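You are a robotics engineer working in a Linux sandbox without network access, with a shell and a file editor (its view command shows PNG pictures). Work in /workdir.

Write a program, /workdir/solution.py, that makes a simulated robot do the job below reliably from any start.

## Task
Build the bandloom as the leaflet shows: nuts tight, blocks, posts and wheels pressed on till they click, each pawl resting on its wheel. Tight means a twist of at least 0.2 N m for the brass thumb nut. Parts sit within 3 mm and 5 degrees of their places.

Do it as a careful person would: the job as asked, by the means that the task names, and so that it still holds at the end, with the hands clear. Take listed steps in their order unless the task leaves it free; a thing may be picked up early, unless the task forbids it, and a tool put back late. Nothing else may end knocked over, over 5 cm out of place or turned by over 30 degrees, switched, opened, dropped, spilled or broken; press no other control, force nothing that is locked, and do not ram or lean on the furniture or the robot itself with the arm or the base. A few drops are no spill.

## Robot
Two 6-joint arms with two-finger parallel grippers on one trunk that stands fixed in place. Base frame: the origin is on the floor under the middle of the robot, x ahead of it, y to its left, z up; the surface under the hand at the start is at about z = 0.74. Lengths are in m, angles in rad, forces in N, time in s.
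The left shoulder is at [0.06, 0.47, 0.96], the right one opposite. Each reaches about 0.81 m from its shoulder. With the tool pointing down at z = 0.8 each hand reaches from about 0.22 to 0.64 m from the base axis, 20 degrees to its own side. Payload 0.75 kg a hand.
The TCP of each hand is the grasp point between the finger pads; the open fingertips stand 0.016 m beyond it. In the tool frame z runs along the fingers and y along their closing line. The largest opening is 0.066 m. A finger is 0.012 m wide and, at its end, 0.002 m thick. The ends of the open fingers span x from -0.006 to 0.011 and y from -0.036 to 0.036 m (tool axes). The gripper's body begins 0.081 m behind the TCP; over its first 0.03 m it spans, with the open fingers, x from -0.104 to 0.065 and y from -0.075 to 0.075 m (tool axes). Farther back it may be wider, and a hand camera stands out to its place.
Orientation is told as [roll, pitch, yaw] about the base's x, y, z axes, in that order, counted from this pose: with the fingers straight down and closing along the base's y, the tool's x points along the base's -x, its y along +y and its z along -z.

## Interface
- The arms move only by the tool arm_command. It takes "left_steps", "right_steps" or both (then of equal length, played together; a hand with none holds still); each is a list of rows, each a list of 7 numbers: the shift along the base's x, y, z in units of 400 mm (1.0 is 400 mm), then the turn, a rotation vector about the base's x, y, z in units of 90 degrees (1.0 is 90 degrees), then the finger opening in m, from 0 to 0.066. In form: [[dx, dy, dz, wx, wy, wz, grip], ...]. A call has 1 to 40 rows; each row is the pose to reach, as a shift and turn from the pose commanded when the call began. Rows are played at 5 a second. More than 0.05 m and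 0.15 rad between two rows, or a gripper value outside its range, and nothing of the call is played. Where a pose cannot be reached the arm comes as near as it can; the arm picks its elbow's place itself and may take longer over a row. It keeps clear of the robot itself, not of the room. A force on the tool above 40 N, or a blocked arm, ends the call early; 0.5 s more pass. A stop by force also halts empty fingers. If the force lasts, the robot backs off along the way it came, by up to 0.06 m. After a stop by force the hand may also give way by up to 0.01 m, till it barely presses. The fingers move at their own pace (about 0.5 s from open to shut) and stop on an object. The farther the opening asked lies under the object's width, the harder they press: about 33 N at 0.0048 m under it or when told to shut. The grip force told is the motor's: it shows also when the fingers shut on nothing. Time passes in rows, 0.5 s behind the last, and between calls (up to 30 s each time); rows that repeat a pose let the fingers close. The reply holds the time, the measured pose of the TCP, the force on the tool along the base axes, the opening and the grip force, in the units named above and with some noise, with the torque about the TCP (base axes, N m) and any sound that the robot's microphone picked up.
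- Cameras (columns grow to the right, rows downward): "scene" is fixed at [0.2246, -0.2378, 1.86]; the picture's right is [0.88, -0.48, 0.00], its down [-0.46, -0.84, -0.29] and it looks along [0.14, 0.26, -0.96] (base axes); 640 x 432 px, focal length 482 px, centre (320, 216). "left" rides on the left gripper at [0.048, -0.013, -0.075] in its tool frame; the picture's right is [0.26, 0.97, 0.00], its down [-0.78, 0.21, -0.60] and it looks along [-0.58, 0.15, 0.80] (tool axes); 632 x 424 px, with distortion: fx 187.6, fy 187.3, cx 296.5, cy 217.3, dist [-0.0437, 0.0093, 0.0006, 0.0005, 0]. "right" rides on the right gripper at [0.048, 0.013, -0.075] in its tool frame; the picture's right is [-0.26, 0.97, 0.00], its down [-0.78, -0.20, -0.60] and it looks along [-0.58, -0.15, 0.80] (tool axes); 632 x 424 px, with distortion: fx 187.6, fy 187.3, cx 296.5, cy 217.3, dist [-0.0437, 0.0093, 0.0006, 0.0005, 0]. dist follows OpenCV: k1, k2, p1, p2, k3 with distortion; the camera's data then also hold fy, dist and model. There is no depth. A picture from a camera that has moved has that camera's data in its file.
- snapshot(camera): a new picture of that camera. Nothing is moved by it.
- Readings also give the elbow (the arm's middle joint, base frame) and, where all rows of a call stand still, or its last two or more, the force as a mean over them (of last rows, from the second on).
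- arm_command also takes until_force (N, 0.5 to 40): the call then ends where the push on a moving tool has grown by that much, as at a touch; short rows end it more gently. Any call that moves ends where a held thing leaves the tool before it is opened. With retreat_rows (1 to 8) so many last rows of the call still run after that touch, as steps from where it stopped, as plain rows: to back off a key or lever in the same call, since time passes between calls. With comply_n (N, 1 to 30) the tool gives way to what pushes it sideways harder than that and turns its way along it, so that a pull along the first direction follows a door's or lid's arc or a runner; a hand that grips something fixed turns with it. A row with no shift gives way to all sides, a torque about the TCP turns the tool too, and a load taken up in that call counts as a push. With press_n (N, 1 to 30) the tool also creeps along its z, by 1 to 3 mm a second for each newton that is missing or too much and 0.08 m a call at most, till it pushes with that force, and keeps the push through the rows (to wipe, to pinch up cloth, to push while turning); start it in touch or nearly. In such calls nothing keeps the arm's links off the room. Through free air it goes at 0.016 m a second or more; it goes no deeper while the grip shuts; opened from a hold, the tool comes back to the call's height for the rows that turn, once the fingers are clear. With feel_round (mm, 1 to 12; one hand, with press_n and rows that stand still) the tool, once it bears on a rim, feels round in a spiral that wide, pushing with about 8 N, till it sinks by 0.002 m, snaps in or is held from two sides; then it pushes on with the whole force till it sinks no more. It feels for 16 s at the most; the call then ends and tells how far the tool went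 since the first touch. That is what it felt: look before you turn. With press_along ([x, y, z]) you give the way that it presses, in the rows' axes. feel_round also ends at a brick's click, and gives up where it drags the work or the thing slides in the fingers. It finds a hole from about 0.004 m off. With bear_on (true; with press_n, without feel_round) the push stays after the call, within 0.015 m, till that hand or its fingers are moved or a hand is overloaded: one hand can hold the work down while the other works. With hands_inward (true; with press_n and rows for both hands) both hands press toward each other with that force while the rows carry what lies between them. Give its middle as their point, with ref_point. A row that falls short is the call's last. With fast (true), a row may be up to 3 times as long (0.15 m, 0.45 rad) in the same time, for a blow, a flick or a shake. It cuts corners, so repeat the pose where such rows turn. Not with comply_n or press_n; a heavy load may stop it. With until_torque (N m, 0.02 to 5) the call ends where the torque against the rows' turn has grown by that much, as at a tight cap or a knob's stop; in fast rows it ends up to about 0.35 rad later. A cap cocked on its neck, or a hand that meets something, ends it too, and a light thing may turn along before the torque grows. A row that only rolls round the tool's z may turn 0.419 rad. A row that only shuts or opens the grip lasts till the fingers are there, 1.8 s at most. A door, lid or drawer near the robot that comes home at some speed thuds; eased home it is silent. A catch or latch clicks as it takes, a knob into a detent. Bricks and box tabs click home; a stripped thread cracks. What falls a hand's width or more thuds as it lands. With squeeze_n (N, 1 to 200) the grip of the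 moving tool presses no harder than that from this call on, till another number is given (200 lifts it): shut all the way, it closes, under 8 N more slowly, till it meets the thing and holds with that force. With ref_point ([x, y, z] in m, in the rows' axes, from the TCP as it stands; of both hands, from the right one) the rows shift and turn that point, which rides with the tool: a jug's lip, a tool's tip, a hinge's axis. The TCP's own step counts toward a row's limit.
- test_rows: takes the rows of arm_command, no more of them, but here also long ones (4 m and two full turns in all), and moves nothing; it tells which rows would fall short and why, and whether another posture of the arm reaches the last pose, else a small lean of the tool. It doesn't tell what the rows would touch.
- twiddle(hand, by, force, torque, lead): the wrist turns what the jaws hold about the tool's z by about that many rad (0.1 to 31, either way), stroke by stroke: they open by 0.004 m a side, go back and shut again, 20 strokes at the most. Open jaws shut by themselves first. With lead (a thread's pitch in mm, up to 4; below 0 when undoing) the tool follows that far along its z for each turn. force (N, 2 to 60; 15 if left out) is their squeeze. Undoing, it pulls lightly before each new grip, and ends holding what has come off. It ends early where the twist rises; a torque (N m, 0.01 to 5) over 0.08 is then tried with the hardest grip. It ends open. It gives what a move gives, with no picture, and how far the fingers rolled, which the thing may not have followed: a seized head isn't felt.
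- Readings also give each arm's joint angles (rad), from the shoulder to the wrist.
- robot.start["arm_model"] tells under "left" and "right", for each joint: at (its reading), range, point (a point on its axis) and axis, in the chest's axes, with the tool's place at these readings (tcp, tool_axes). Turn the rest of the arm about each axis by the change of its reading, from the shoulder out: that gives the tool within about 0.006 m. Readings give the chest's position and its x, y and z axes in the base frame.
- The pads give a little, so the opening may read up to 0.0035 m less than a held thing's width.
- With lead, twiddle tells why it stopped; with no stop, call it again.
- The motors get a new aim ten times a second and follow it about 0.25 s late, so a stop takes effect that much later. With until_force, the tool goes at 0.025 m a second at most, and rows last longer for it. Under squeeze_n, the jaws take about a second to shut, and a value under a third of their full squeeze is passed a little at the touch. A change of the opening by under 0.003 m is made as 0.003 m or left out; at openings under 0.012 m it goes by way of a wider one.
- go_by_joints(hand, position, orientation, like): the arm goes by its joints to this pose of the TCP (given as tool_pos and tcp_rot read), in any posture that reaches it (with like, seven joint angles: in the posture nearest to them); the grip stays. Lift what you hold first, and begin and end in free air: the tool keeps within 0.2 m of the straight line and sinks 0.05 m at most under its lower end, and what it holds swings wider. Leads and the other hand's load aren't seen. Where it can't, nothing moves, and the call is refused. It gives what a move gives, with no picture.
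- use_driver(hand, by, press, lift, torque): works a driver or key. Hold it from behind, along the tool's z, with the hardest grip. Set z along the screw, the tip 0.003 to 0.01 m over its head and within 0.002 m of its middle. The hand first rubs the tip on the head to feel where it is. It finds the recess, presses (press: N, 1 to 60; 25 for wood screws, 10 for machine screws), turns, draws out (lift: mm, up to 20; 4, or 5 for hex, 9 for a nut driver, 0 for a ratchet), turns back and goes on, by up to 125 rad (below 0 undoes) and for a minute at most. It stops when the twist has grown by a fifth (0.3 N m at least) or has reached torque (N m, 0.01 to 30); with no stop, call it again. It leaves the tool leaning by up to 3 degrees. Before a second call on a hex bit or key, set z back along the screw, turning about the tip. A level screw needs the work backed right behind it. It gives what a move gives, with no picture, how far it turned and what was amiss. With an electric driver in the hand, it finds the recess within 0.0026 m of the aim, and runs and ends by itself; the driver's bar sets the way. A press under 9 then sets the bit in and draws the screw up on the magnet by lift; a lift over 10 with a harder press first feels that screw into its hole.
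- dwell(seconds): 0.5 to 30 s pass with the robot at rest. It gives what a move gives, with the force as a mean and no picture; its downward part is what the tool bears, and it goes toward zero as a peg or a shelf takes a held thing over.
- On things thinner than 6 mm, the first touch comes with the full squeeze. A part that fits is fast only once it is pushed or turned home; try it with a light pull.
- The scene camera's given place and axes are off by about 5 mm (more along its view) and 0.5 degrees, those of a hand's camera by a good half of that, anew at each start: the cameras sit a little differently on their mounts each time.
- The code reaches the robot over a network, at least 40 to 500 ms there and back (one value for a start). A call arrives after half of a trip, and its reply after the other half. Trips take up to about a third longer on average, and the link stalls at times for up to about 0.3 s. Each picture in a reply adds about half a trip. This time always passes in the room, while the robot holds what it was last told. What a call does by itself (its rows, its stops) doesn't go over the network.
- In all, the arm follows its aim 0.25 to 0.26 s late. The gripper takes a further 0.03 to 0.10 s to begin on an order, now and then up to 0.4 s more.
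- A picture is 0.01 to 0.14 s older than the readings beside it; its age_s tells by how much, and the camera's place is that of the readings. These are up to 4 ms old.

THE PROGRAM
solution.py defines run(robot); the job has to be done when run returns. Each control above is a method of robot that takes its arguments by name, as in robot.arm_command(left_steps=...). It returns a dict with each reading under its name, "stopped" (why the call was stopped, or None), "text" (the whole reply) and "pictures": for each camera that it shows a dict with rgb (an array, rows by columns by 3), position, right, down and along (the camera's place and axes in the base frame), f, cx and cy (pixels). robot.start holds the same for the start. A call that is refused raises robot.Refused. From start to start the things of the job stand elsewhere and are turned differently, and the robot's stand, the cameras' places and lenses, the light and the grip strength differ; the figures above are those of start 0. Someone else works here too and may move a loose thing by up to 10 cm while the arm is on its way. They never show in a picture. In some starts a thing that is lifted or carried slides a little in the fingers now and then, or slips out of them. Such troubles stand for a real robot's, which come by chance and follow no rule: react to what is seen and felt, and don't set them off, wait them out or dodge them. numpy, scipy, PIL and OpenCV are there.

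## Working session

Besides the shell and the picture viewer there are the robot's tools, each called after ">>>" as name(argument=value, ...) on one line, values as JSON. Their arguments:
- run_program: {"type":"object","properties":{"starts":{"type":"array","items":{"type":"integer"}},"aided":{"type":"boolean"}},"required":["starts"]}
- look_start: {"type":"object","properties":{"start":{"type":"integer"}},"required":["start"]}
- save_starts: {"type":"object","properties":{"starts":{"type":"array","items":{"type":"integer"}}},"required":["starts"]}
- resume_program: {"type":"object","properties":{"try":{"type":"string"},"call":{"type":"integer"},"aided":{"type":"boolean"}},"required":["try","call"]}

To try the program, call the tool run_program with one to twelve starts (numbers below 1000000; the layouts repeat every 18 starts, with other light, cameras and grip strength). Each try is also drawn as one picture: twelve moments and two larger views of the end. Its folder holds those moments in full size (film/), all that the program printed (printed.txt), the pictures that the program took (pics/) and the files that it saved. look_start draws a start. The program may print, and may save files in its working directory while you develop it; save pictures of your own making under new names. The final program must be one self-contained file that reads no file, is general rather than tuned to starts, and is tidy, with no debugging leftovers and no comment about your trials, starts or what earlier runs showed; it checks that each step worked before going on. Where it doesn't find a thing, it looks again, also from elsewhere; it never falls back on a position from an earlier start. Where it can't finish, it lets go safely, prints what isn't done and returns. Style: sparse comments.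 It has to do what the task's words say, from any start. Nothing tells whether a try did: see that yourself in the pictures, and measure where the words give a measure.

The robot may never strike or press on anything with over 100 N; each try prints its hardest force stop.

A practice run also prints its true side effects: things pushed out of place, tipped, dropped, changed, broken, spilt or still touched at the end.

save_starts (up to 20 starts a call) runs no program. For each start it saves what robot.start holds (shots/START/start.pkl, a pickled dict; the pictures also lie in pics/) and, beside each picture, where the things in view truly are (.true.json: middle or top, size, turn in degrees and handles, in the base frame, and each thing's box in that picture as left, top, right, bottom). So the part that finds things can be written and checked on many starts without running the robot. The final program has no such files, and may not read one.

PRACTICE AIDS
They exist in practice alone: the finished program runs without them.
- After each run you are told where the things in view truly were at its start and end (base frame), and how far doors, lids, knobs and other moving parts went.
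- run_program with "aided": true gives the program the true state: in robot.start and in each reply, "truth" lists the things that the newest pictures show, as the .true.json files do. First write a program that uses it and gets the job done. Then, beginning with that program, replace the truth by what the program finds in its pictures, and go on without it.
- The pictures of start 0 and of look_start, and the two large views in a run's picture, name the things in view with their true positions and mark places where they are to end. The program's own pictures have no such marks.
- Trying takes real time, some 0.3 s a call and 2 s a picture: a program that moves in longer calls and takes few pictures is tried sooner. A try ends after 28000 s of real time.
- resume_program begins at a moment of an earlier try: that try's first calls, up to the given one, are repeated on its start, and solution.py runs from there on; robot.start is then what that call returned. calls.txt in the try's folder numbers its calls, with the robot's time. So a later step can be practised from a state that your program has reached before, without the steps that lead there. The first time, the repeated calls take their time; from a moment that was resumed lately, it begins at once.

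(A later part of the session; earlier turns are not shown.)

```bash
cd /workdir; cat src/b_parts.py; cat dev/zz.py dev/z.py dev/ck.py dev/seg.sh
```

```text
# ---------------------------------------------------------------- the kit

TABLE, MAT = 0.740, 0.749
MID = -20.8


def mirrored(half):
    return half + [(-x, z) for x, z in reversed(half)]


def pin(shape, r, z0, z1, at):
    return shape.lathe([(r, z0), (r, z1 - 1), (r - 1, z1)], at)


def plate_shape():
    return Shape(3).box(-152, 152, -115.5, 115.5, -13.3, 0).block((-145, 145), (-108, 108), (-14.8, -13))


def base_shape():
    s = plate_shape()
    for x, y, r, h in PINS:
        pin(s, r, 0, h, at_mm(x, y))
    return s


def side_shape(eared):
    rise = [(92.9, 74.8), (90.9, 88.7), (73.8, 88.7)] if eared else [(79.8, 74.8)]
    half = [(148, 0), (148, 62.8), (138, 74.8), (121.5, 74.8), (121.5, 44.9), (108.5, 44.9), (108.5, 74.8)] + rise + [
        (69.9, 49.8), (61.4, 49.8), (61.4, 39.9), (48.6, 39.9), (48.6, 49.8), (10.4, 49.8), (10.4, 36.9)]
    s = Shape().prism(mirrored(half), -6.7, 6.7, UPRIGHT).box(-85, 85, 6.7, 57, 0, 9.6)
    for x, y in ((-70, 27), (70, 27), (0, 42)):
        s.circle(3.45, 9.6, at_mm(x, y))
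    for x in (-82, 82) if eared else ():
        pin(s, 2.9, 6.7, 25, at_mm(x, 0, 79.5) @ UPRIGHT)
    return s


def pawl_shape():
    eye = [(8.6 * np.cos(a), 8.6 * np.sin(a)) for a in np.linspace(0.565, 2 * PI - 0.694, 16)]
    tooth, tip = [(30, -5.5), (31, -8.4), (34.3, -8.4), (35, -5.5)], [(41.7, -5.5), (41.7, -0.1), (29.4, 1.5)]
    s = Shape(1.5).prism(eye + tooth + tip, -6, 6, solid=False).circle(3.2, 6).circle(3.2, -6, facing=-1)
    for outline in (eye, tooth, [eye[0], eye[-1]] + tip):
        s.solid([(x, y, z) for x, y in outline for z in (-6, 6)])
    return s


def toothed(shape, tooth, count, z0, z1):
    teeth = np.array(tooth) @ turn(EZ, -np.arange(count) * 2 * PI / count)[:, :2, :2]
    for outline in [*teeth, teeth[:, [0, -1]].reshape(-1, 2)]:
        shape.solid([(x, y, z) for x, y in outline for z in (z0, z1)])
    return shape.prism(teeth.reshape(-1, 2), z0, z1, solid=False).done()


def knob_shape():
    return Shape(1.5).lathe([(15.3, 8), (15.3, 25), (12, 28)]).circle(6.2, 0, facing=-1)


def bored(profile, top):
    return Shape(1.5).lathe(profile).circle(3.4, top).circle(3.4, -top, facing=-1)


def mat_shape():
    s = Shape(3).box(-173.3, 173.3, -431.6, 451.6, -9, -1.5).box(-170, 170, -427.8, 448, -1.5, 0)
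    for x, y, a, b, h in SOCKETS:
        s.box(-a, a, -b, b, 0, h, at_mm(x, y), solid=False).box(5.7 - a, a - 5.7, 5.7 - b, b - 5.7, 0, h, at_mm(x, y), hole=True)
    return s


def holder_shape(xs, half_length, inner, outer, h):
    s = Shape(1.5)
    for x in xs:
        s.box(x - half_length, x + half_length, inner, outer, 0, h).box(x - half_length, x + half_length, -outer, -inner, 0, h)
    return s


PINS = ([(x, MID + y, 2.6, 8.3) for x in (-70, 70) for y in (-55, 55)] + [(0, MID + y, 2.8, 20.8) for y in (-40, 40)]
        + [(70, 95.6, 2.8, 46)])
SOCKETS = [(-72.5, -191.7 - 60 * i, 13, 13.6, 17.7) for i in range(4)] + [(x, -408, 16.8, 12.9, 12.8) for x in (58.9, 133.7)]
HALF_TURN = turn(EZ, np.array([0, PI]))
ROUND = turn(EZ, np.arange(24) * PI / 12)
PHASES = turn(EZ, np.arange(8) * PI / 48)
FLANGE = np.array([(-85, 6.7), (85, 57)]) * MM


class Kind:
    """A sort of part: its shape, the turns that leave it the same, how it can lie, and where it can be pinched.

    ups are its own directions that point up at rest, the first `stands` of them firmly.
    A pinch is a point, the closing line and the width. A toothed part has a round shape and a fine one.
    """

    def __init__(self, name, shape, count=0, same=ROUND[:1], ups=(EZ,), stands=1, pinches=(), mass=0.01, centre=None, fine=None):
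        self.name, self.shape, self.fine, self.count, self.same, self.mass = name, shape.done(), fine, count, same, mass
        self.ups, self.stands = unit(ups), stands
        self.pinches = [(np.array(p) * MM, axis, w * MM) for p, axis, w in pinches]
        self.centre = self.shape.middle if centre is None else np.array(centre) * MM
        self.round = len(same) >= len(ROUND)

    def resting(self, up, yaw, xy, level):
        """Poses with the centre over xy and the lowest point on the level."""
        R = expm(np.multiply.outer(yaw, EZ)) @ swing(up, EZ)
        z = level - (self.shape.corners @ up).min() + self.centre @ up
        return pose(R, np.concatenate([xy, np.broadcast_to(z, np.shape(xy)[:-1])[..., None]], -1) - R @ self.centre)

    def nearest(self, T, other):
        """The same placing as T, turned by a symmetry so that it is most like the other pose."""
        options = T @ self.same
        T = options[np.argmax((options[:, :3, :3] * other[:3, :3]).sum((1, 2)))]
        return pose(swing(other[:3, 2], T[:3, 2]) @ other[:3, :3], T[:3, 3]) if self.round else T


SIDE_PINCHES = ([((x, 0, z), EY, 13.4) for x, z in ((0, 26), (-26, 36), (26, 36))] + [((x, 44, 4.8), EZ, 9.6) for x in (-22, 22)]
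                + [((x, 0, 24.9), EZ, 49.8) for x in (-26, 26)])
SIDE_UPS = [EZ, EY, (0, -0.78, -0.62)]
BASE = Kind('base', base_shape(), 1, mass=0.55, centre=(0, 0, -6.6))
PLAIN = Kind('plain side', side_shape(False), 1, ups=SIDE_UPS, pinches=SIDE_PINCHES, mass=0.2, centre=(0, 8, 25))
EARED = Kind('eared side', side_shape(True), 1, ups=SIDE_UPS, pinches=SIDE_PINCHES, mass=0.2, centre=(0, 8, 26))
BRACE = Kind('brace', Shape().prism(mirrored([(74.1, 0), (74.1, 9.8), (89.8, 9.8), (89.8, 0), (99, 0), (99, 21.9)]), -5.7, 5.7, UPRIGHT),
             2, HALF_TURN, [EZ, EY, -EZ], 2, mass=0.03,
             pinches=[((x, 0, 11), axis, w) for x in (-50, -24, 0, 24, 50) for axis, w in ((EY, 11.4), (EZ, 21.9))])
BEAM = Kind('beam', Shape().lathe([(5, -93.4), (6, -92.4), (6, -72.9), (13.2, -72.9), (14.2, -71.9), (14.2, 71.9), (13.2, 72.9), (6, 72.9),
                                   (6, 90), (8.9, 90), (8.9, 92.5), (5.9, 92.5), (5.9, 106.1), (4.9, 107.1)]),
            2, ROUND, [EX], 0, [((0, 0, z), EY, 28.4) for z in (-40, -18, 4, 26, 48)], 0.07, (0, 0, 4))
BLOCK = Kind('block', Shape(1.5).box(-13.7, 13.7, -6.7, 6.7, 0, 14.5).box(-5.9, 5.9, -6.8, 6.8, -17.3, 0),
             4, HALF_TURN, [EY, -EZ, EZ, (0.91, 0, 0.41), EX], 2, centre=(0, 0, 1.8),
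             pinches=[((0, 0, 7.2), EX, 27.4), ((0, 0, 7.2), EY, 13.4), ((0, 0, -9), EX, 11.8), ((0, 0, -9), EY, 13.6), ((0, 0, -1.4), EZ, 31.8)])
POST = Kind('post', Shape(1.5).prism(mirrored([(15.9, 0), (11.9, 63.4), (4.9, 63.4), (4.9, 49.4)]), -7.9, 7.9, UPRIGHT)
            .box(-9.8, 9.8, -6.7, 6.7, -11.7, 0), 2, HALF_TURN, [EY, (1, 0, 0.063), EZ, -EZ], 2, mass=0.02, centre=(0, 0, 23),
            pinches=[((0, 0, z), axis, w) for z in (9, 24, 40, 55) for axis, w in ((EX, 31.8 - 0.126 * z), (EY, 15.8))])
PAWL = Kind('pawl', pawl_shape(), 2, ups=[EZ, -EZ, EY, (-0.2, -1, 0)], stands=2, centre=(11, -1, 0),
            pinches=[((19, -1.4, 0), unit((0.07, 1, 0)), 8.4), ((0, 0, 0), EY, 17.2), ((2, 0, 0), EZ, 12), ((26, -1.8, 0), EZ, 12)])
WHEEL = Kind('wheel', knob_shape().lathe([(22, 0), (22, 8)]), 2, ROUND, [EZ, -EZ, (0.94, 0, -0.33)], 2, mass=0.03, centre=(0, 0, 11),
             pinches=[((0, 0, 18), EY, 30.8), ((0, 0, 4), EY, 46), ((4, 0, 14), EZ, 28)],
             fine=toothed(knob_shape(), [(20.35, -2.77), (23.9, -1.93), (23.6, 2.31), (20.3, 3.0)], 12, 0, 8))
NUT = Kind('nut', bored([(7.4, -7), (7.4, -1.3), (12.7, -1.3), (12.7, 7)], 7), 2, ROUND, [EZ, -EZ, EX], 2, mass=0.04, centre=(0, 0, 1),
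           pinches=[((0, 0, 2.3), EY, 25), ((3, 0, 0), EZ, 14)],
           fine=toothed(bored([(7.4, -7), (7.4, -1.4)], 7), [(12.04, -2.1), (13.3, 0), (12.04, 2.1)], 16, -1.4, 7))
BOBBIN = Kind('bobbin', bored([(16, -27.5), (16, -22.3), (13.7, -22.3), (13.7, 22.3), (16, 22.3), (16, 27.5)], 27.5),
              1, np.r_[ROUND, turn(EX, PI) @ ROUND], [EZ, EX], mass=0.02,
              pinches=[((0, 0, 0), EY, 27.4), ((0, 0, 10), EY, 27.4), ((0, 0, 24), EY, 32), ((2, 0, 0), EZ, 55)])
HEDDLE = Kind('heddle', Shape().box(-100, 100, -3.6, 3.6, 0, 15.9).box(-60.7, 60.7, -3.6, 3.6, -66.2, -54.7)
              .block((-57, 57), (-2, 2), (-54.7, 0)), 1, HALF_TURN, [EY], 0, mass=0.04, centre=(0, 0, -18),
              pinches=[((x, 0, 8), EY, 7.2) for x in (-28, 0, 28)] + [((x, 0, 8), EZ, 15.9) for x in (-72, 72)])
SIDES = PLAIN, EARED
KINDS = [BASE, PLAIN, EARED, HEDDLE, BEAM, BRACE, POST, WHEEL, BOBBIN, BLOCK, NUT, PAWL]

SHEET = Kind('mat', mat_shape())
LEAFLET = Kind('leaflet', Shape(4).box(-150.5, 150.5, -205.5, 205.5, -3, 0), ups=[(0.866, 0, 0.5)])
PLATE = Kind('plate', plate_shape())
CRADLE, STAND = Kind('cradle', holder_shape((-50, 50), 5, 15, 21, 22)), Kind('stand', holder_shape((-45, 45), 5, 4.5, 12, 20))
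FITTINGS = ([(Kind('socket', holder_shape((0,), a, b - 5.7, b, h).block((-a, 5.7 - a), (-b, b), (0, h)).block((a - 5.7, a), (-b, b), (0, h))),
              at_mm(x, y)) for x, y, a, b, h in SOCKETS] + [(CRADLE, at_mm(71, y)) for y in (-193.7, -255.7)] + [(STAND, at_mm(60.7, 205.7))])
HOLDERS = {BLOCK: [at_mm(x, y, h) @ turn(EZ, PI / 2) for x, y, _, _, h in SOCKETS[:4]], POST: [at_mm(x, y, h) for x, y, _, _, h in SOCKETS[4:]],
           BEAM: [T @ at_mm(z=21.3) @ turn(EY, -PI / 2) for kind, T in FITTINGS if kind is CRADLE],
           HEDDLE: [FITTINGS[-1][1] @ turn(EX, np.arange(-2, 3) * 0.06) @ at_mm(z=69)]}
# For each kind: the colour map that shows it, that map's weight, and the merit from which a find is beyond doubt.
LOOKS = {PLAIN: (2, 0.15, 0.65), EARED: (2, 0.15, 0.65), HEDDLE: (2, 0, 0.5), BEAM: (2, 0, 0.65), BRACE: (2, 0.4, 0.95), POST: (2, 0.4, 0.88),
         BLOCK: (2, 0.4, 0.92), PAWL: (2, 0.4, 0.92), NUT: (2, -0.4, 0.85), BOBBIN: (2, -0.4, 0.72), WHEEL: (3, 0.15, 0.63)}


# ---------------------------------------------------------------- the hand

def finger_shape(sign):
    """One finger in the tool's frame, with its pad at y = 0; its edges are the lines on its inner face."""
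    def arc(x, y, z, r, a):
        return np.c_[x + r * np.cos(a), y - 0.1 * r * np.sin(a), z + r * np.sin(a)].tolist()

    rim = [(18.7, 5.8, -37.1), (9.1, -0.3, 15.5), (-1.2, -0.1, 16.1), (-24, 6.1, -49.5)]
    window = [(17, 7.5, -55.4), (-16.7, 6.85, -55.6), (2.5, 1.7, -1.8), (10.4, 6.2, -43.1), (16.7, 7, -49.7)]
    back = [(8.6, 1.7, 16.5), (19.5, 25, -37.5)]
    bulge = arc(19.2, 7.2, -50, 8.3, np.linspace(-1, 0.9, 8))
    holes = [arc(x, 7.6 + 0.02 * x, -61.9, 1.1, np.arange(9) * PI / 4) for x in (-11.1, 0.5, 12.3)]
    s = Shape(1.5)
    for line in [rim, window, back, bulge] + holes:
        P = np.array(line) * (1, sign, 1) * MM
        for a, b in zip(P, P[1:]):
            s.edge(a, b, -sign * EY, -sign * EY)
    root = [rim[0], back[1], (-26, 7, -57), (-26, 27, -57)] + bulge + [(x + 0.4, 27, z) for x, _, z in bulge]
    for points in (rim + back + [(-1.2, 1.7, 16.1), (-24, 27, -49.5)], root, grid((-18, 19.3), (7.9, 28), (-56, -74))):
        s.solid(np.array(points) * (1, sign, 1))
    return s.done()


FINGERS = [finger_shape(1), finger_shape(-1)]
PALM = (Shape().block((-25, 28), (-75, 75), (-100, -70)).block((28, 67), (-25, 25), (-100, -70))
        .block((-118, -25), (-24, 24), (-142, -88)).block((-30, 30), (-32, 32), (-225, -100)).done())
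RAIL = Shape().block((-25, 13), (-75, 75), (-100, -73)).done()
FOREARM = Shape().block((-36, 36), (-40, 40), (-30, 320)).done()
UPPER_ARM = Shape().block((-40, 90), (-55, 55), (0, 335)).done()
LIMBS = {shape: Kind('limb', shape) for shape in FINGERS + [RAIL]}
WIDEST = 0.066


def hand_solids(T, gap):
    return [(PALM, T), (FINGERS[0], T @ shift(y=gap / 2)), (FINGERS[1], T @ shift(y=-gap / 2))]
# zz.py RUN:start:n ... : zoom around the tool tip, plain and overlaid
from z import *
r=int(os.environ.get('R',70));ims=[]
for a in sys.argv[1:]:
    run,s,n=a.split(':');ims.append(zoom(run+':'+s,int(n),r,int(os.environ.get('W',300))/2/r,gamma=.75))
mont([i[0] for i in ims]+[i[1] for i in ims],'/tmp/a.png',len(ims))
# z.py RUN n... : zoom on the held (or nearest) thing, plain and with overlay
from ck import *
def zoom(run,n,r=60,k=5,thing=None,gamma=.55):
    d=glob.glob('/workdir/runs/%03d_*'%int(str(run).split(':')[0]));d=d[0] if ':' not in str(run) else [x for x in d if x.endswith('start'+run.split(':')[1])][0]
    n=min((int(f[-8:-4]) for f in glob.glob(d+'/look*.pkl')),key=lambda m:abs(m-n))
    job,v=look(run,n);t=thing(job) if thing else job.held[0] if job.held else min((t for t in job.things if t.kind in KINDS[1:]),key=lambda t:norm(t.centre-apply(v.arm.tool(),TIP)))
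    u=v.project(t.centre);c=(u[0]-r,u[1]-r,u[0]+r,u[1]+r)
    return [label(overlay(v,x,k,c,scenery=job.scenery(),gamma=gamma),n) for x in ([],[t]+[x for x in job.loom if x is not t])]
if __name__=='__main__':
    r=int(os.environ.get('R',60))
    ims=[zoom(sys.argv[1],int(n),r,220/r) for n in sys.argv[2:]]
    mont([i[0] for i in ims]+[i[1] for i in ims],'/tmp/a.png',len(ims))
from lib import *
import loom,io,glob,os
exec(open('/workdir/dev/harness.py').read().replace("open('trace.txt','a')","sys.stdout"),loom.__dict__)
from loom import *
def look(run,n):
    d=glob.glob('/workdir/runs/%03d_*'%int(str(run).split(':')[0]));d=d[0] if ':' not in str(run) else [x for x in d if x.endswith('start'+run.split(':')[1])][0]
    return loom.undump('%s/look%04d.pkl'%(d,n))
mm=loom.mm
#!/bin/bash
# seg.sh RUN START a b [width]
awk -v a=$3 -v b=$4 '{n=substr($1,2)+0; if(substr($1,1,1)=="[" && n>=a && n<=b) print}' /workdir/runs/$(printf %03d $1)_start$2/trace.txt | grep -v "  loom [0-9]\|== checkpoint" | sed -e 's/array(//g; s/np.float64//g; s/  */ /g' | cut -c1-${5:-120}
```

```bash
cd /workdir; grep -n "MISHAP\|lost\|refind\|search\|near\|thud\|shove\|aside \[" runs/046_start51/trace.txt | sed -e 's/array(//g; s/np.float64//g; s/  */ /g' | cut -c1-200 | head -60; ls runs/046_start51; ls runs/046_start51/pics | grep scene | head -80 | tr '\n' ' '
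```

```text
5:[65] lost post [ 0.6056 -0.2608 0.7528]
10:[76] near 0.56 0.56 -1 -0 -0 -18 45 10
11:[76] refind post 0.02 [([ 0.6044, -0.2614, 0.7531]), (0.53), (0.06)), ([ 0.6051, -0.261 , 0.7527]), (0.56), 1.0)]
12:[76] lost block [ 0.4465 -0.2565 0.7467]
17:[88] near 0.58 0.58 -0 -1 -0 -94 2 4
18:[88] refind block 0.02 [([ 0.4464, -0.2578, 0.7464]), (0.58), (0.05)), ([ 0.4464, -0.2579, 0.7465]), (0.58), 1.0)]
20:[88] aside [0.3568 0.436 0. ] 33 33 33 33 33 33 33 33 33 33 33 33 [0.88 0.88 0.88 0.88 0.88 0.88 0.88 0.88 0.88 0.88 0.88 0.88]
39:[108] aside [ 0.3601 -0.299 0. ] 1000 1000 1000 1000 1000 1000 1000 1000 1000 1000 1000 1000 [0.97 0.97 0.97 0.97 0.98 0.97 0.97 0.97 0.97 0.97 0.97 0.97]
52:[119] MISHAP the wheel slipped out
54:[123] lost wheel [ 0.3607 -0.3004 0.751 ]
59:[134] near 0.50 0.50 6 3 -1 66 57 -145
60:[134] refind wheel 0.02 [([ 0.3674, -0.2989, 0.7503]), (0.5), (0.23)), ([ 0.3676, -0.2983, 0.7504]), (0.5), 1.0)]
545:[980] >> arm_command stopped in row 5 (right hand): the held thing left the tool; the commanded pose is now the measured one heard: thud
546:[980] MISHAP the block slipped out
547:[981] >> arm_command heard: thud
549:[984] lost block [ 0.3552 -0.0754 0.7673]
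554:[995] near 0.10 0.10 -15 -12 -2 -186 323 -303
555:[995] refind block 0.02 []
563:[1013] near 0.09 0.09 -15 -13 -2 -149 346 -258
564:[1013] refind block 0.11 []
579:[1045] search [('block', [ 0.6282, -0.2141, 0.7669]), (-0.23))]
587:[1056] MISHAP the fingers missed the block
589:[1058] lost block [ 0.6268 -0.2135 0.7665]
594:[1070] near 0.54 0.36 -3 -3 -4 59 528 -35
595:[1070] refind block 0.02 []
601:[1083] near 0.51 0.51 4 -2 2 20 55 38
602:[1083] refind block 0.11 [([ 0.6309, -0.216 , 0.7686]), (0.51), 1.0)]
610:[1092] MISHAP the fingers missed the block
612:[1094] lost block [ 0.6301 -0.2131 0.7681]
617:[1104] near 0.48 0.40 1 -3 -4 195 365 -23
618:[1104] refind block 0.02 []
624:[1119] near 0.46 0.32 2 -2 -5 185 237 76
625:[1119] refind block 0.11 []
640:[1152] search [('block', [ 0.422 , -0.0648, 0.7587]), (-0.26))]
642:[1152] aside [ 0.3591 -0.089 0. ] 36 34 33 37 34 33 36 35 33 32 32 35 [0.85 0.87 0.88 0.84 0.87 0.88 0.85 0.86 0.88 0.9 0.89 0.86]
651:[1161] MISHAP the block slipped out
653:[1165] lost block [ 0.4272 -0.0647 0.7561]
658:[1176] near 0.51 0.37 -6 2 2 -5 -60 6
659:[1176] refind block 0.02 []
668:[1198] near 0.49 0.38 -6 3 5 349 -52 39
669:[1198] refind block 0.11 []
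684:[1231] search [('block', [ 0.6123, -0.0536, 0.7655]), (-0.29))]
692:[1242] MISHAP the fingers missed the block
694:[1244] lost block [ 0.6108 -0.054 0.765 ]
699:[1254] near 0.43 0.27 2 1 -2 110 166 -12
700:[1254] refind block 0.02 []
709:[1277] near 0.44 0.26 4 1 -2 64 182 107
710:[1277] refind block 0.11 [([ 0.5586, -0.203 , 0.774 ]), (0.61), (-0.07))]
715:[1279] MISHAP the block is not where it was
717:[1281] lost block [ 0.5586 -0.203 0.774 ]
722:[1292] near 0.41 0.41 -2 -7 -1 27 173 -134
723:[1292] refind block 0.02 []
729:[1307] near 0.36 0.36 -3 -8 -3 -17 178 -121
730:[1307] refind block 0.11 [([ 0.3863, -0.1694, 0.7773]), (0.48), (-0.03))]
735:[1309] MISHAP the block is not where it was
737:[1311] lost block [ 0.3863 -0.1694 0.7773]
742:[1323] near 0.36 0.36 -22 2 4 -1 -312 193
743:[1323] refind block 0.02 []
750:[1338] near 0.38 0.33 -16 7 -2 -121 -623 87
751:[1338] refind block 0.11 []
calls.txt
film
film.png
log.pkl
look0090.pkl
look0092.pkl
look0100.pkl
look0102.pkl
look0106.pkl
look0110.pkl
look0112.pkl
look0118.pkl
look0136.pkl
look0146.pkl
look0150.pkl
look0162.pkl
look0167.pkl
look0169.pkl
look0177.pkl
look0179.pkl
look0184.pkl
look0193.pkl
look0196.pkl
look0200.pkl
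look0206.pkl
look0208.pkl
look0213.pkl
look0215.pkl
look0220.pkl
look0229.pkl
look0233.pkl
look0238.pkl
look0240.pkl
look0245.pkl
look0247.pkl
look0252.pkl
look0261.pkl
look0265.pkl
look0268.pkl
look0270.pkl
look0273.pkl
look0285.pkl
look0297.pkl
look0309.pkl
look0321.pkl
look0350.pkl
look0380.pkl
look0408.pkl
look0413.pkl
look0415.pkl
look0421.pkl
look0423.pkl
look0426.pkl
look0435.pkl
look0437.pkl
look0439.pkl
look0449.pkl
look0451.pkl
look0456.pkl
look0464.pkl
look0468.pkl
look0471.pkl
look0473.pkl
look0476.pkl
look0487.pkl
look0499.pkl
look0511.pkl
look0521.pkl
look0550.pkl
look0580.pkl
look0607.pkl
look0612.pkl
look0614.pkl
look0621.pkl
look0623.pkl
look0625.pkl
look0634.pkl
look0636.pkl
look0641.pkl
look0650.pkl
look0654.pkl
look0660.pkl
look0662.pkl
look0670.pkl
look0673.pkl
look0675.pkl
look0683.pkl
look0685.pkl
look0690.pkl
look0699.pkl
look0703.pkl
look0709.pkl
look0711.pkl
look0719.pkl
look0722.pkl
look0724.pkl
look0733.pkl
look0735.pkl
look0740.pkl
look0750.pkl
look0754.pkl
look0760.pkl
look0762.pkl
look0770.pkl
look0772.pkl
look0777.pkl
look0785.pkl
look0789.pkl
look0795.pkl
look0797.pkl
look0802.pkl
look0804.pkl
look0806.pkl
look0815.pkl
look0818.pkl
look0823.pkl
look0832.pkl
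look0846.pkl
look0848.pkl
look0856.pkl
look0858.pkl
look0860.pkl
look0870.pkl
look0873.pkl
look0878.pkl
look0886.pkl
look0891.pkl
look0905.pkl
look0907.pkl
look0912.pkl
look0914.pkl
look0916.pkl
look0923.pkl
look0925.pkl
look0930.pkl
look0936.pkl
look0940.pkl
look0955.pkl
look0957.pkl
look0965.pkl
look0968.pkl
look0970.pkl
look0979.pkl
look1047.pkl
look1049.pkl
look1085.pkl
look1087.pkl
look1154.pkl
look1156.pkl
look1233.pkl
look1235.pkl
look1279.pkl
look1309.pkl
pics
printed.txt
solution.py
survey.pkl
trace.txt
000_scene.json 000_scene.png 003_scene.json 003_scene.png 087_scene.json 087_scene.png 1008_scene.json 1008_scene.png 100_scene.json 100_scene.png 1039_scene.json 1039_scene.png 1050_scene.json 1050_scene.png 1068_scene.json 1068_scene.png 1100_scene.json 1100_scene.png 1113_scene.json 1113_scene.png 1125_scene.json 1125_scene.png 1138_scene.json 1138_scene.png 1149_scene.json 1149_scene.png 114_scene.json 114_scene.png 1159_scene.json 1159_scene.png 1174_scene.json 1174_scene.png 1207_scene.json 1207_scene.png 1220_scene.json 1220_scene.png 1231_scene.json 1231_scene.png 1253_scene.json 1253_scene.png 1286_scene.json 1286_scene.png 1299_scene.json 1299_scene.png 1309_scene.json 1309_scene.png 1332_scene.json 1332_scene.png 1336_scene.json 1336_scene.png 1347_scene.json 1347_scene.png 1362_scene.json 1362_scene.png 1366_scene.json 1366_scene.png 136_scene.json 136_scene.png 1378_scene.json 1378_scene.png 1393_scene.json 1393_scene.png 1428_scene.json 1428_scene.png 1459_scene.json 1459_scene.png 152_scene.json 152_scene.png 164_scene.json 164_scene.png 179_scene.json 179_scene.png 196_scene.json 196_scene.png 197_scene.json 197_scene.png 238_scene.json 238_scene.png 271_scene.json 271_scene.png 
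```

View /workdir/runs/046_start51/film.png

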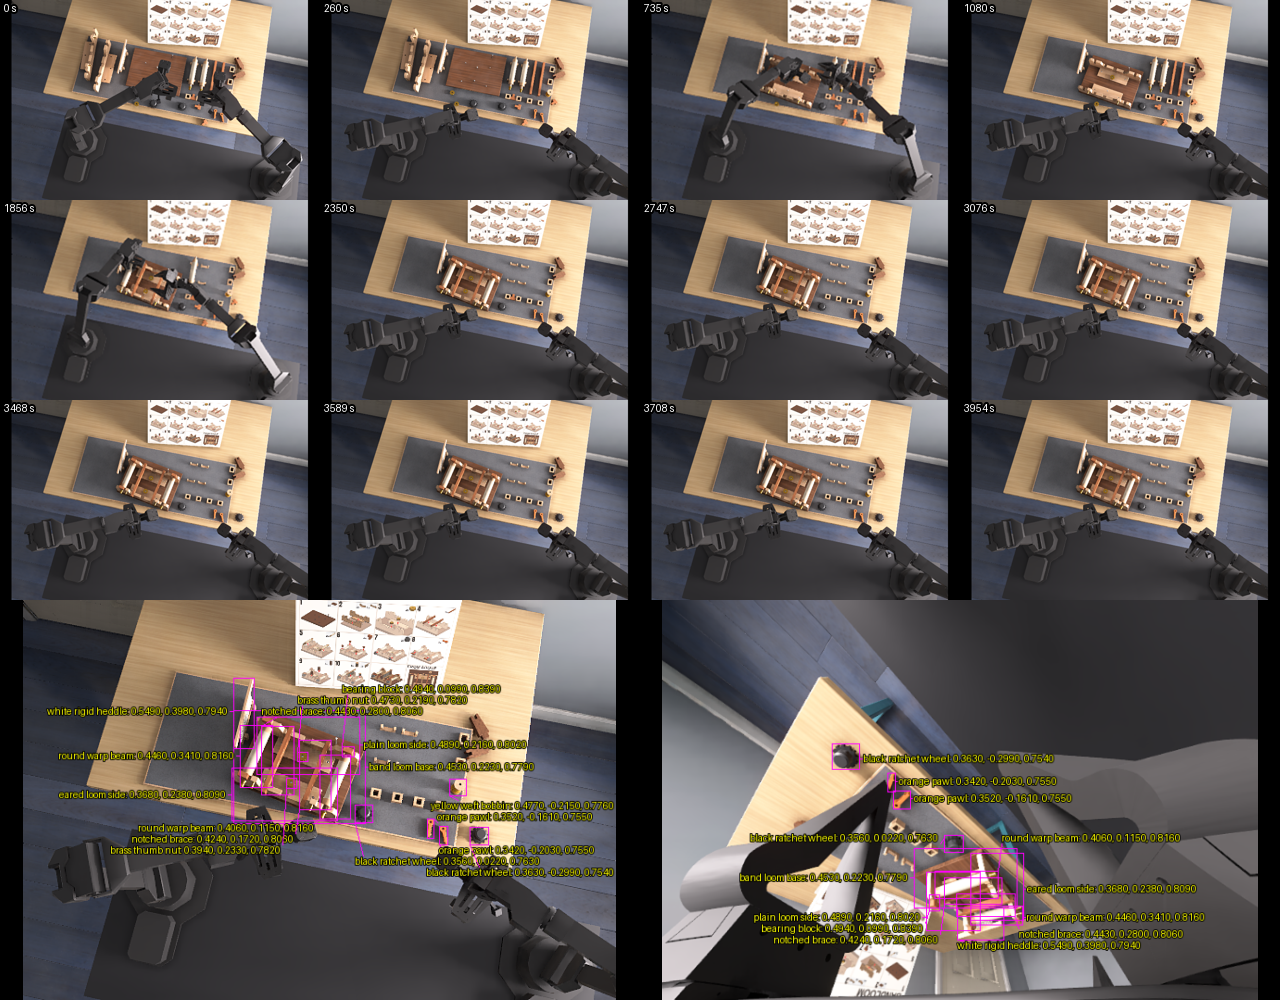

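```bash
cd /workdir; dev/seg.sh 46 51 955 986 160; ls runs/046_start51/pics | grep scene.png | sort -n | tr '\n' ' '; cat > dev/t_sc.py <<'E'
import sys,cv2,numpy as np
d=sys.argv[1];ims=[cv2.imread('%s/pics/%03d_scene.png'%(d,int(n))) for n in sys.argv[2:]]
cv2.imwrite('/tmp/a.png',np.vstack([cv2.resize(i[20:330],None,fx=2,fy=2,interpolation=cv2.INTER_CUBIC) for i in ims]))
E
```

```text
[955] orient 0.73 0.73 39 0.3 -1.1 -0.0 -2.3 -1.2 5.4
[955] seen 0.2 0.1 0.3 20.4 -11.8 5.4 fit 0.68
[957] seen -0.1 0.2 0.2 13.4 -8.7 -0.4 fit 0.73
[963] close left block miss -0.1 2.0 1.7 -5.3 -1.3 0.3 gap 31.9 31.8 33.0
[965] hold 0.1 0.4 -0.7 18.6 -7.6 -0.2 fit 0.70
[965] plan block 5.5 ['L32', 'R27', 'L13']
[968] hold 0.0 -0.1 0.8 -14.1 -50.6 -2.5 fit 0.67
[970] across fit 0.53
[975] close right block miss -0.0 0.6 0.6 -1.4 1.8 6.8 gap 26.9 27.4 33.6
[979] hold 2.1 -1.4 0.6 -22.8 37.8 -20.2 fit 0.59
[979] plan block 3.3 ['R27', 'L13']
[980] >> arm_command stopped in row 5 (right hand): the held thing left the tool; the commanded pose is now the measured one heard: thud
[980] MISHAP the block slipped out
[981] >> arm_command heard: thud
[984] loom fit 0.74 0.73 1.1 1.9 0.0 0.1 -0.0 -2.4
[984] lost block [ 0.3552 -0.0754 0.7673]
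000_scene.png 003_scene.png 087_scene.png 100_scene.png 114_scene.png 136_scene.png 152_scene.png 164_scene.png 179_scene.png 196_scene.png 197_scene.png 238_scene.png 271_scene.png 454_scene.png 659_scene.png 708_scene.png 758_scene.png 810_scene.png 845_scene.png 897_scene.png 957_scene.png 1008_scene.png 1039_scene.png 1050_scene.png 1068_scene.png 1100_scene.png 1113_scene.png 1125_scene.png 1138_scene.png 1149_scene.png 1159_scene.png 1174_scene.png 1207_scene.png 1220_scene.png 1231_scene.png 1253_scene.png 1286_scene.png 1299_scene.png 1309_scene.png 1332_scene.png 1336_scene.png 1347_scene.png 1362_scene.png 1366_scene.png 1378_scene.png 1393_scene.png 1428_scene.png 1459_scene.png 
```

```bash
cd /workdir; python dev/t_sc.py runs/046_start51 1008 1039
```

```text
(no output)
```

View /tmp/a.png

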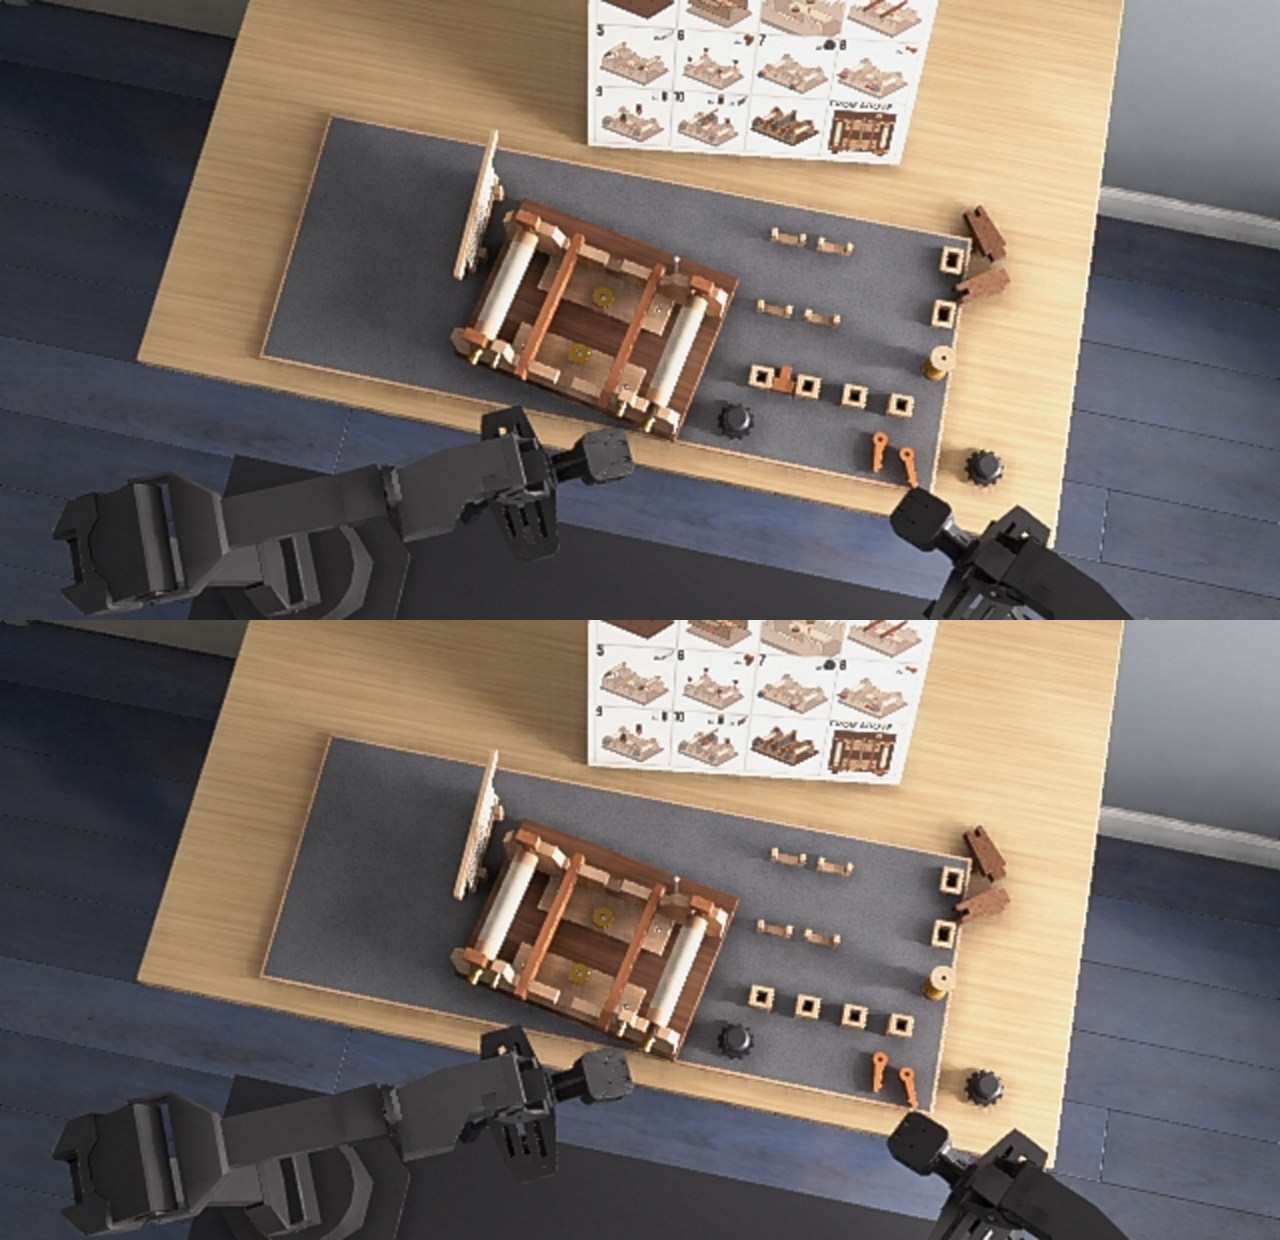

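```bash
cd /workdir; for f in runs/0[234]*_start*/trace.txt; do grep -H -B3 "MISHAP the .* slipped out" $f | grep "left the tool\|slipped out\|plan " | sed -e 's/runs.//; s/.trace.txt//; s/; the commanded pose is now the measured one//; s/arm_command stopped//' | cut -c1-130; done | head -90; ls runs | wc -l
```

```text
034_start0-[505] plan nut 0.4 ['L25']
034_start0-[506]   >>  in row 4 (left hand): the held thing left the tool 
034_start0:[506] MISHAP the nut slipped out
039_start1-[1375]   >>  in row 5 (right hand): the held thing left the tool stops so far: 1
039_start1:[1375] MISHAP the nut slipped out
039_start1-[2298] plan pawl 4.8 ['R11', 'L12', 'R17']
039_start1:[2299] MISHAP the pawl slipped out
039_start1-[2426]   >>  in row 9 (left hand): the held thing left the tool stops so far: 3, the hardest at 40 N
039_start1:[2426] MISHAP the pawl slipped out
039_start5-[166] plan eared side 0.0 ['L14']
039_start5-[167]   >>  in row 4 (left hand): the held thing left the tool 
039_start5:[167] MISHAP the eared side slipped out
040_start26-[957] plan pawl 3.7 ['R16', 'L12']
040_start26-[958]   >>  in row 5 (right hand): the held thing left the tool 
040_start26:[958] MISHAP the pawl slipped out
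040_start29-[1207]   >>  in row 4 (right hand): the held thing left the tool 
040_start29:[1207] MISHAP the pawl slipped out
040_start29-[1492] plan pawl 4.7 ['R11', 'L12']
040_start29-[1493]   >>  in row 5 (right hand): the held thing left the tool 
040_start29:[1493] MISHAP the pawl slipped out
040_start29-[1724] plan pawl 0.1 ['R10']
040_start29-[1725]   >>  in row 4 (right hand): the held thing left the tool stops so far: 2, the hardest at 40 N
040_start29:[1725] MISHAP the pawl slipped out
040_start30-[837] plan beam 0.2 ['R27']
040_start30-[838]   >>  in row 6 (right hand): the held thing left the tool 
040_start30:[838] MISHAP the beam slipped out
040_start34-[367] plan nut 0.0 ['L24']
040_start34-[368]   >>  in row 5 (left hand): the held thing left the tool 
040_start34:[368] MISHAP the nut slipped out
040_start34-[408] plan nut 0.2 ['L24']
040_start34-[409]   >>  in row 23 (left hand): the held thing left the tool 
040_start34:[409] MISHAP the nut slipped out
045_start40-[1116] plan pawl 4.1 ['R16', 'L12']
045_start40-[1117]   >>  in row 11 (right hand): the held thing left the tool 
045_start40:[1117] MISHAP the pawl slipped out
045_start43-[760] plan beam 2.3 ['R27', 'L28']
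045_start43-[761]   >>  in row 5 (right hand): the held thing left the tool 
045_start43:[761] MISHAP the beam slipped out
046_start51-[118] plan wheel 0.2 ['R30']
046_start51-[119]   >>  in row 22 (right hand): the held thing left the tool 
046_start51:[119] MISHAP the wheel slipped out
046_start51-[979] plan block 3.3 ['R27', 'L13']
046_start51-[980]   >>  in row 5 (right hand): the held thing left the tool heard: thud
046_start51:[980] MISHAP the block slipped out
046_start51-[1161]   >>  in row 6 (right hand): the held thing left the tool 
046_start51:[1161] MISHAP the block slipped out
046_start54-[1406] plan post 2.1 ['R30', 'L16']
046_start54-[1407]   >>  in row 5 (right hand): the held thing left the tool 
046_start54:[1407] MISHAP the post slipped out
97
```

```bash
cd /workdir; cat src/d_arm.py | head -240
```

```text
# ---------------------------------------------------------------- arms

LOW = np.array([-2.2, -1.7, 0.55, -2.3, 0.25, -3.0])
HIGH = np.array([2.2, 1.15, 2.8, 2.3, 2.1, 3.0])
SOFTNESS = np.array([2.7, 2.65, 2.75, 7.0, 7.5, 20.0]) * 1e-3
DOWN = np.diag([-1.0, 1.0, -1.0])
ELBOW, FORE, HAND = np.array([0.06, 0, 0.3]), 0.3, 0.2

# What is calibrated: joint offsets, the arm's foot, the camera's mount, and flex under weight.
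SPREAD = np.array([25, 12, 8, 50, 28, 45, 3, 3, 3, 6, 8, 4, 0.6, 0.6, 0.6, 1.5, 2, 1.5, 0, 1, 2.5, 2, 2, 0]) * 1e-3 + 1e-7


def links(q):
    """Poses of the upper arm, the forearm, the wrist and the tool, seen from the shoulder."""
    upper = turn(EZ, q[..., 0]) @ turn(EY, q[..., 1])
    fore = upper @ pose(p=ELBOW) @ turn(EY, q[..., 2])
    wrist = fore @ shift(z=FORE) @ turn(EZ, q[..., 3])
    return upper, fore, wrist, wrist @ turn(EY, q[..., 4]) @ turn(EZ, q[..., 5]) @ shift(z=HAND)


def jacobian(q):
    upper, fore, wrist, tool = (T[..., :3, :] for T in links(q))
    axes = np.stack([upper[..., 1] * 0 + EZ, upper[..., 1], fore[..., 1], fore[..., 2], wrist[..., 1], tool[..., 2]], -2)
    points = np.stack([T[..., 3] for T in (upper, upper, fore, wrist, wrist, wrist)], -2)
    return np.swapaxes(np.concatenate([np.cross(axes, tool[..., None, :, 3] - points), axes], -1), -1, -2)


def weight_torques(q, load=0.0):
    a, b = q[..., 1], q[..., 1] + q[..., 2]
    c4, s4, c5, s5 = np.cos(q[..., 3]), np.sin(q[..., 3]), np.cos(q[..., 4]), np.sin(q[..., 4])
    hand = 0.7 + 2 * load
    elbow = (3.7 + 3 * load) * np.sin(b) + hand * (np.sin(b) * c5 + np.cos(b) * s5 * c4)
    shoulder = elbow + (21.2 + 10 * load) * (0.06 * np.cos(a) + 0.3 * np.sin(a))
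    return np.stack([0 * a, shoulder, elbow, -hand * np.sin(b) * s5 * s4, hand * (np.sin(b) * c5 * c4 + np.cos(b) * s5), 0 * a], -1)


def joints_for(T):
    """The joint angles for tool poses seen from the shoulder; out of reach, the elbow is straight."""
    w = T[..., :3, 3] - HAND * T[..., :3, 2]
    upper, lean = norm(ELBOW), np.arctan2(ELBOW[0], ELBOW[2])
    bend = np.arccos(np.clip(((w * w).sum(-1) - upper ** 2 - FORE ** 2) / (2 * upper * FORE), -1, 1))
    q1 = np.arctan2(w[..., 1], w[..., 0])
    q2 = np.arctan2(np.hypot(w[..., 0], w[..., 1]), w[..., 2]) - np.arctan2(FORE * np.sin(bend), upper + FORE * np.cos(bend)) - lean
    c1, s1, c, s = (f(a)[..., None] for a in (q1, q2 + bend + lean) for f in (np.cos, np.sin))
    out = c1 * T[..., 0, :3] + s1 * T[..., 1, :3]
    x, y, z = c * out - s * T[..., 2, :3], c1 * T[..., 1, :3] - s1 * T[..., 0, :3], s * out + c * T[..., 2, :3]
    return np.stack([q1, q2, bend + lean, np.arctan2(y[..., 2], x[..., 2]), np.arccos(np.clip(z[..., 2], -1, 1)),
                     np.arctan2(z[..., 1], -z[..., 0])], -1)


def slack(q):
    """How far the joints are from their nearest limit."""
    return np.minimum(q - LOW, HIGH - q).min(-1)


class Arm:
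    """One arm. q holds its joint readings, aim the joint angles that it is told to keep."""

    def __init__(self, robot, side, heard):
        self.robot, self.side, self.sign, self.heard = robot, side, 1 if side == 'left' else -1, heard
        self.senses = np.array([-self.sign, 1, 1, -self.sign, 1, -self.sign])
        model = robot.start['arm_model'][side]
        self.shoulder = np.array(robot.start['chest position']) + model['point'][1]
        self.errors, self.usual = np.zeros((2, len(SPREAD)))
        self.grip, self.bias = WIDEST, np.eye(4)
        self.held, self.hold, self.width, self.load = None, None, 0.0, 0.0
        self.edges, self.adrift, self.unsure, self.watching = np.zeros((2, 6)), 0.0, True, False
        self.read(robot.start)
        self.lens = View(robot.start['pictures'][side])
        self.mount = inv(links(self.q)[3]) @ moved(self.lens.T, -self.shoulder)
        self.aim = self.q + self.lead(self.q, 0)

    def read(self, reply):
        key = self.side + '_'
        q = np.delete(reply[key + 'joint angles'], 2) * self.senses
        told = pose(Rotation.from_euler('xyz', reply[key + 'tcp_rot']).as_matrix() @ DOWN, reply[key + 'tool_pos'] - self.shoulder)
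        weights = np.r_[[8.0] * 3, [1.0] * 3]
        A, b = np.r_[jacobian(q) * weights[:, None], np.eye(6)], np.r_[diff(told, links(q)[3]) * weights, np.zeros(6)]
        self.q = q + np.linalg.lstsq(A, b, rcond=None)[0]
        self.gap, self.squeeze = reply[key + 'finger_gap'], reply[key + 'grasp_force']
        self.force, self.torque = np.array(reply[key + 'contact_force']), np.array(reply[key + 'ft_torque'])
        self.stopped = reply['stopped'] or ('out of reach' if 'hand out of reach' in reply['text'] else None)
        self.heard += re.findall('snap|click|pop|thud', ' '.join(re.findall('heard:(.*)', reply['text'])))

    def foot(self, errors):
        return self.bias @ pose(expm(errors[9:12]), self.shoulder + errors[6:9])

    def frames(self, q, errors=None):
        e = self.errors if errors is None else errors
        return [self.foot(e) @ T for T in links(q + e[:6] + e[18:] * weight_torques(q, self.load))]

    def tool(self, q=None):
        return self.frames(self.q if q is None else q)[3]

    def solids(self, q=None):
        upper, fore, _, tool = self.frames(self.q if q is None else q)
        held = [(self.held.shape, tool @ self.hold)] if self.held else []
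        return held + hand_solids(tool, self.gap) + [(FOREARM, fore), (UPPER_ARM, upper)]

    def eye(self, errors=None):
        """The camera's pose in the tool's frame."""
        return nudged(self.mount, (self.errors if errors is None else errors)[12:18])

    def camera(self, q, errors=None):
        return self.frames(q, errors)[3] @ self.eye(errors)

    def joints(self, T):
        q = joints_for(inv(self.foot(self.errors)) @ T) - self.errors[:6]
        return q - self.errors[18:] * weight_torques(q, self.load)

    def lead(self, q, way):
        """How far the aim has to lie from q against weight, and against friction when the joints move that way."""
        torque = weight_torques(q, self.load)
        friction = (np.array([5.2, 2.0, 7.3, 2.6, 1.4, 3.8]) + np.array([0, 1.35, 0, 0, 0, 0]) * abs(torque)) * 1e-3
        return -SOFTNESS * torque + way * friction + (self.edges[0] * (1 - way) + self.edges[1] * (1 + way)) / 2

    def pushing(self, q, force):
        """The aim with which the tool pushes so hard at q."""
        give = SOFTNESS * (jacobian(q)[:3].T @ force)
        return q + self.lead(q, np.clip(give / 0.003, -1, 1)) + give

    def play(self, aims, grip=None, widest_turn=0.142, **how):
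        """Sends the arm along the aims, one row each."""
        self.grip = self.grip if grip is None else float(np.clip(grip, 0, WIDEST))
        T = links(np.array([self.aim, *aims]))[3]
        steps = np.linalg.norm(diff(T[1:], T[:-1]).reshape(-1, 2, 3), axis=2) / (0.047, widest_turn)
        aims = np.concatenate([np.linspace(a, b, int(n) + 2)[1:] for a, b, n in zip([self.aim, *aims], aims, steps.max(1))])
        for i in range(0, len(aims), 40):
            part = aims[i:i + 40]
            rows = diff(links(part)[3], links(self.aim)[3]) / np.r_[[0.4] * 3, [PI / 2] * 3]
            reply = self.robot.arm_command(**{self.side + '_steps': np.c_[rows, np.full(len(rows), self.grip)].tolist()}, **how)
            self.read(reply)
            self.aim = part[-1]
            log('play', self.side, self.aim, self.q, reply)  #dbg
            if self.stopped:
                self.aim, self.adrift = self.q + self.lead(self.q, 0), 1.0
                return False
        return True

    def go_by_joints(self, q):
        """Also makes the aim known again after the robot has changed it by itself."""
        aim = q + self.lead(q, 0)
        T = links(aim)[3]
        try:
            self.read(self.robot.go_by_joints(
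                hand=self.side, position=(T[:3, 3] + self.shoulder).tolist(), like=np.insert(aim * self.senses, 2, 0).tolist(),
                orientation=Rotation.from_matrix(T[:3, :3] @ DOWN).as_euler('xyz').tolist()))
        except self.robot.Refused:
            return self.glide([q])
        self.aim, self.adrift = aim, 0.0
        return True

    def glide(self, path, speed=0.04, rest=True, push=np.zeros(3), **how):
        """Follows joint waypoints, at most `speed` a row, and stops with friction made good; push is a force to end with."""
        q, aims, way = self.q, [], np.zeros(6)
        for goal, speed in zip(path, np.broadcast_to(speed, len(path))):
            probe = links(q + np.linspace(0, 1, 9)[:, None] * (goal - q))[3]
            step = diff(probe[1:], probe[:-1]) * 8
            n = max(np.linalg.norm(step[:, :3], axis=1).max() / speed, np.linalg.norm(step[:, 3:], axis=1).max() / min(0.12, 8 * speed))
            way = np.clip((goal - q) / 0.0006, -1, 1)
            qs = q + np.linspace(0, 1, int(n) + 2)[1:, None] * (goal - q)
            aims += list(qs + self.lead(qs, way))
            aims.append(aims[-1])
            q = goal
        if push.any():
            aims += list(np.linspace(aims[-1], self.pushing(q, push), int(norm(push) / 4) + 2)[1:])
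        aims += [aims[-1]] * (1 + push.any())
        if rest:
            aims += list(np.linspace(aims[-1], q + self.lead(q, 0), int(norm(push) / 15) + 2)[1:])
        self.way = way
        log('glide', self.side, self.q, q, way, aims[-1], push, self.load)  #dbg
        return self.play(aims, **how)

    def settle(self, goal, tolerance=0.0008, tries=3):
        """Creeps to joint angles in free air, learning the joints' friction on the way."""
        for _ in range(tries):
            miss = diff(links(goal)[3], links(self.q)[3])
            if norm(miss[:3]) < tolerance and norm(miss[3:]) < 12 * tolerance:
                return True
            self.glide([goal], 0.004)
            self.learn(goal)
        return False

    def learn(self, goal):
        short = np.clip(goal - self.q, -0.01, 0.01)
        self.aim, self.adrift = self.aim - 0.7 * self.adrift * short, 0.5 * self.adrift
        self.edges = np.clip(self.edges + 0.2 * short * np.clip([0.2 - self.way, 0.2 + self.way], 0.2, 1) * abs(self.way), -0.006, 0.006)

    def steer(self, miss):
        """Shifts all later aims against a miss of the tool, as far as it exceeds the usual scatter."""
        step = unit(miss) * np.clip(0.7 * (norm(miss) - 0.0007), 0, 0.002)
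        self.aim = self.aim + np.linalg.solve(jacobian(self.q), np.r_[step, 0, 0, 0])
        self.adrift = max(self.adrift, min(1.0, 300 * norm(step)))

    def roll(self, to):
        """Turns the last joint alone."""
        rolls = np.linspace(self.aim[5], to, int(abs(to - self.aim[5]) / 0.38) + 2)
        return self.play([np.r_[self.aim[:5], x] for x in np.r_[rolls[1:], to]], widest_turn=0.41)

    def sweep(self, path, force, **how):
        """Follows close joint waypoints, one a row, with a steady push."""
        way = np.clip(np.gradient(path, axis=0) / 0.0002, -1, 1)
        aims = path + self.lead(path, way) + SOFTNESS * (force @ jacobian(path)[:, :3])
        return self.play([*aims[1:], aims[-1]], **how)

    def set_grip(self, gap, **how):
        return self.play([self.aim] * 3, gap, **how)

    def snapshot(self):
        view = View(self.robot.snapshot(camera=self.side)['pictures'][self.side])
        view.arm, view.gap = self, self.gap
        view.q = self.q = joints_for(moved(view.T, -self.shoulder) @ inv(self.mount))
        return self.locate(view)

    def shows(self, T, P):
        """Which points the camera shows past the open hand from each of the tool's poses, and the rays to them."""
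        lens = copy.copy(self.lens)
        lens.T = self.eye()
        lens.cover(hand_solids(np.eye(4), WIDEST)[1:])
        X = apply(np.float32(inv(T @ lens.T)), np.float32(P))
        uv = lens.lens(X)
        inside = ((uv > 12) & (uv < lens.size - 12)).all(-1) & (X[..., 2] > 0.4 * np.linalg.norm(X, axis=2))
        return inside & ~lens.covered.ravel()[lens.cells(uv)], np.float32(P) - np.float32(T @ lens.T)[:, None, :3, 3]

    def locate(self, view):
        view.T, view.covered = self.camera(view.q), np.zeros_like(view.covered)
        view.cover([(RAIL, self.tool(view.q))] + hand_solids(self.tool(view.q), view.gap)[1:])
        return view
```

```bash
cd /workdir; python - <<'E'
import cv2,numpy as np
d='runs/046_start51/pics/'
a,b=[cv2.imread(d+'%d_scene.png'%n) for n in (1008,1039)]
df=np.clip(abs(cv2.blur(a,(3,3)).astype(int)-cv2.blur(b,(3,3)))*6,0,255).astype(np.uint8)
import glob
fs=sorted([f for f in glob.glob(d+'10[3-6]*_*.png') if 'scene' not in f and len(f.split('/')[-1])>13],key=lambda f:int(f.split('/')[-1].split('_')[0]))
print([f.split('/')[-1] for f in fs])
ims=[cv2.resize(cv2.imread(f),(640,432)) for f in fs if 1040<int(f.split('/')[-1].split('_')[0])<1066][::2][:4]
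ims=[b,df]+ims
cv2.imwrite('/tmp/a.png',np.vstack([np.hstack(ims[i:i+2]) for i in range(0,6,2)]))
E
cat runs/046_start51/printed.txt | tail -5
```

```text
['1034_right.png', '1041_right.png', '1044_right.png', '1046_right.png', '1048_right.png', '1057_right.png', '1060_right.png', '1062_right.png', '1064_right.png', '1066_right.png']
undone ['block', 'wheel', 'wheel', 'pawl', 'pawl', 'post', 'post', 'bobbin', 'heddle']
```

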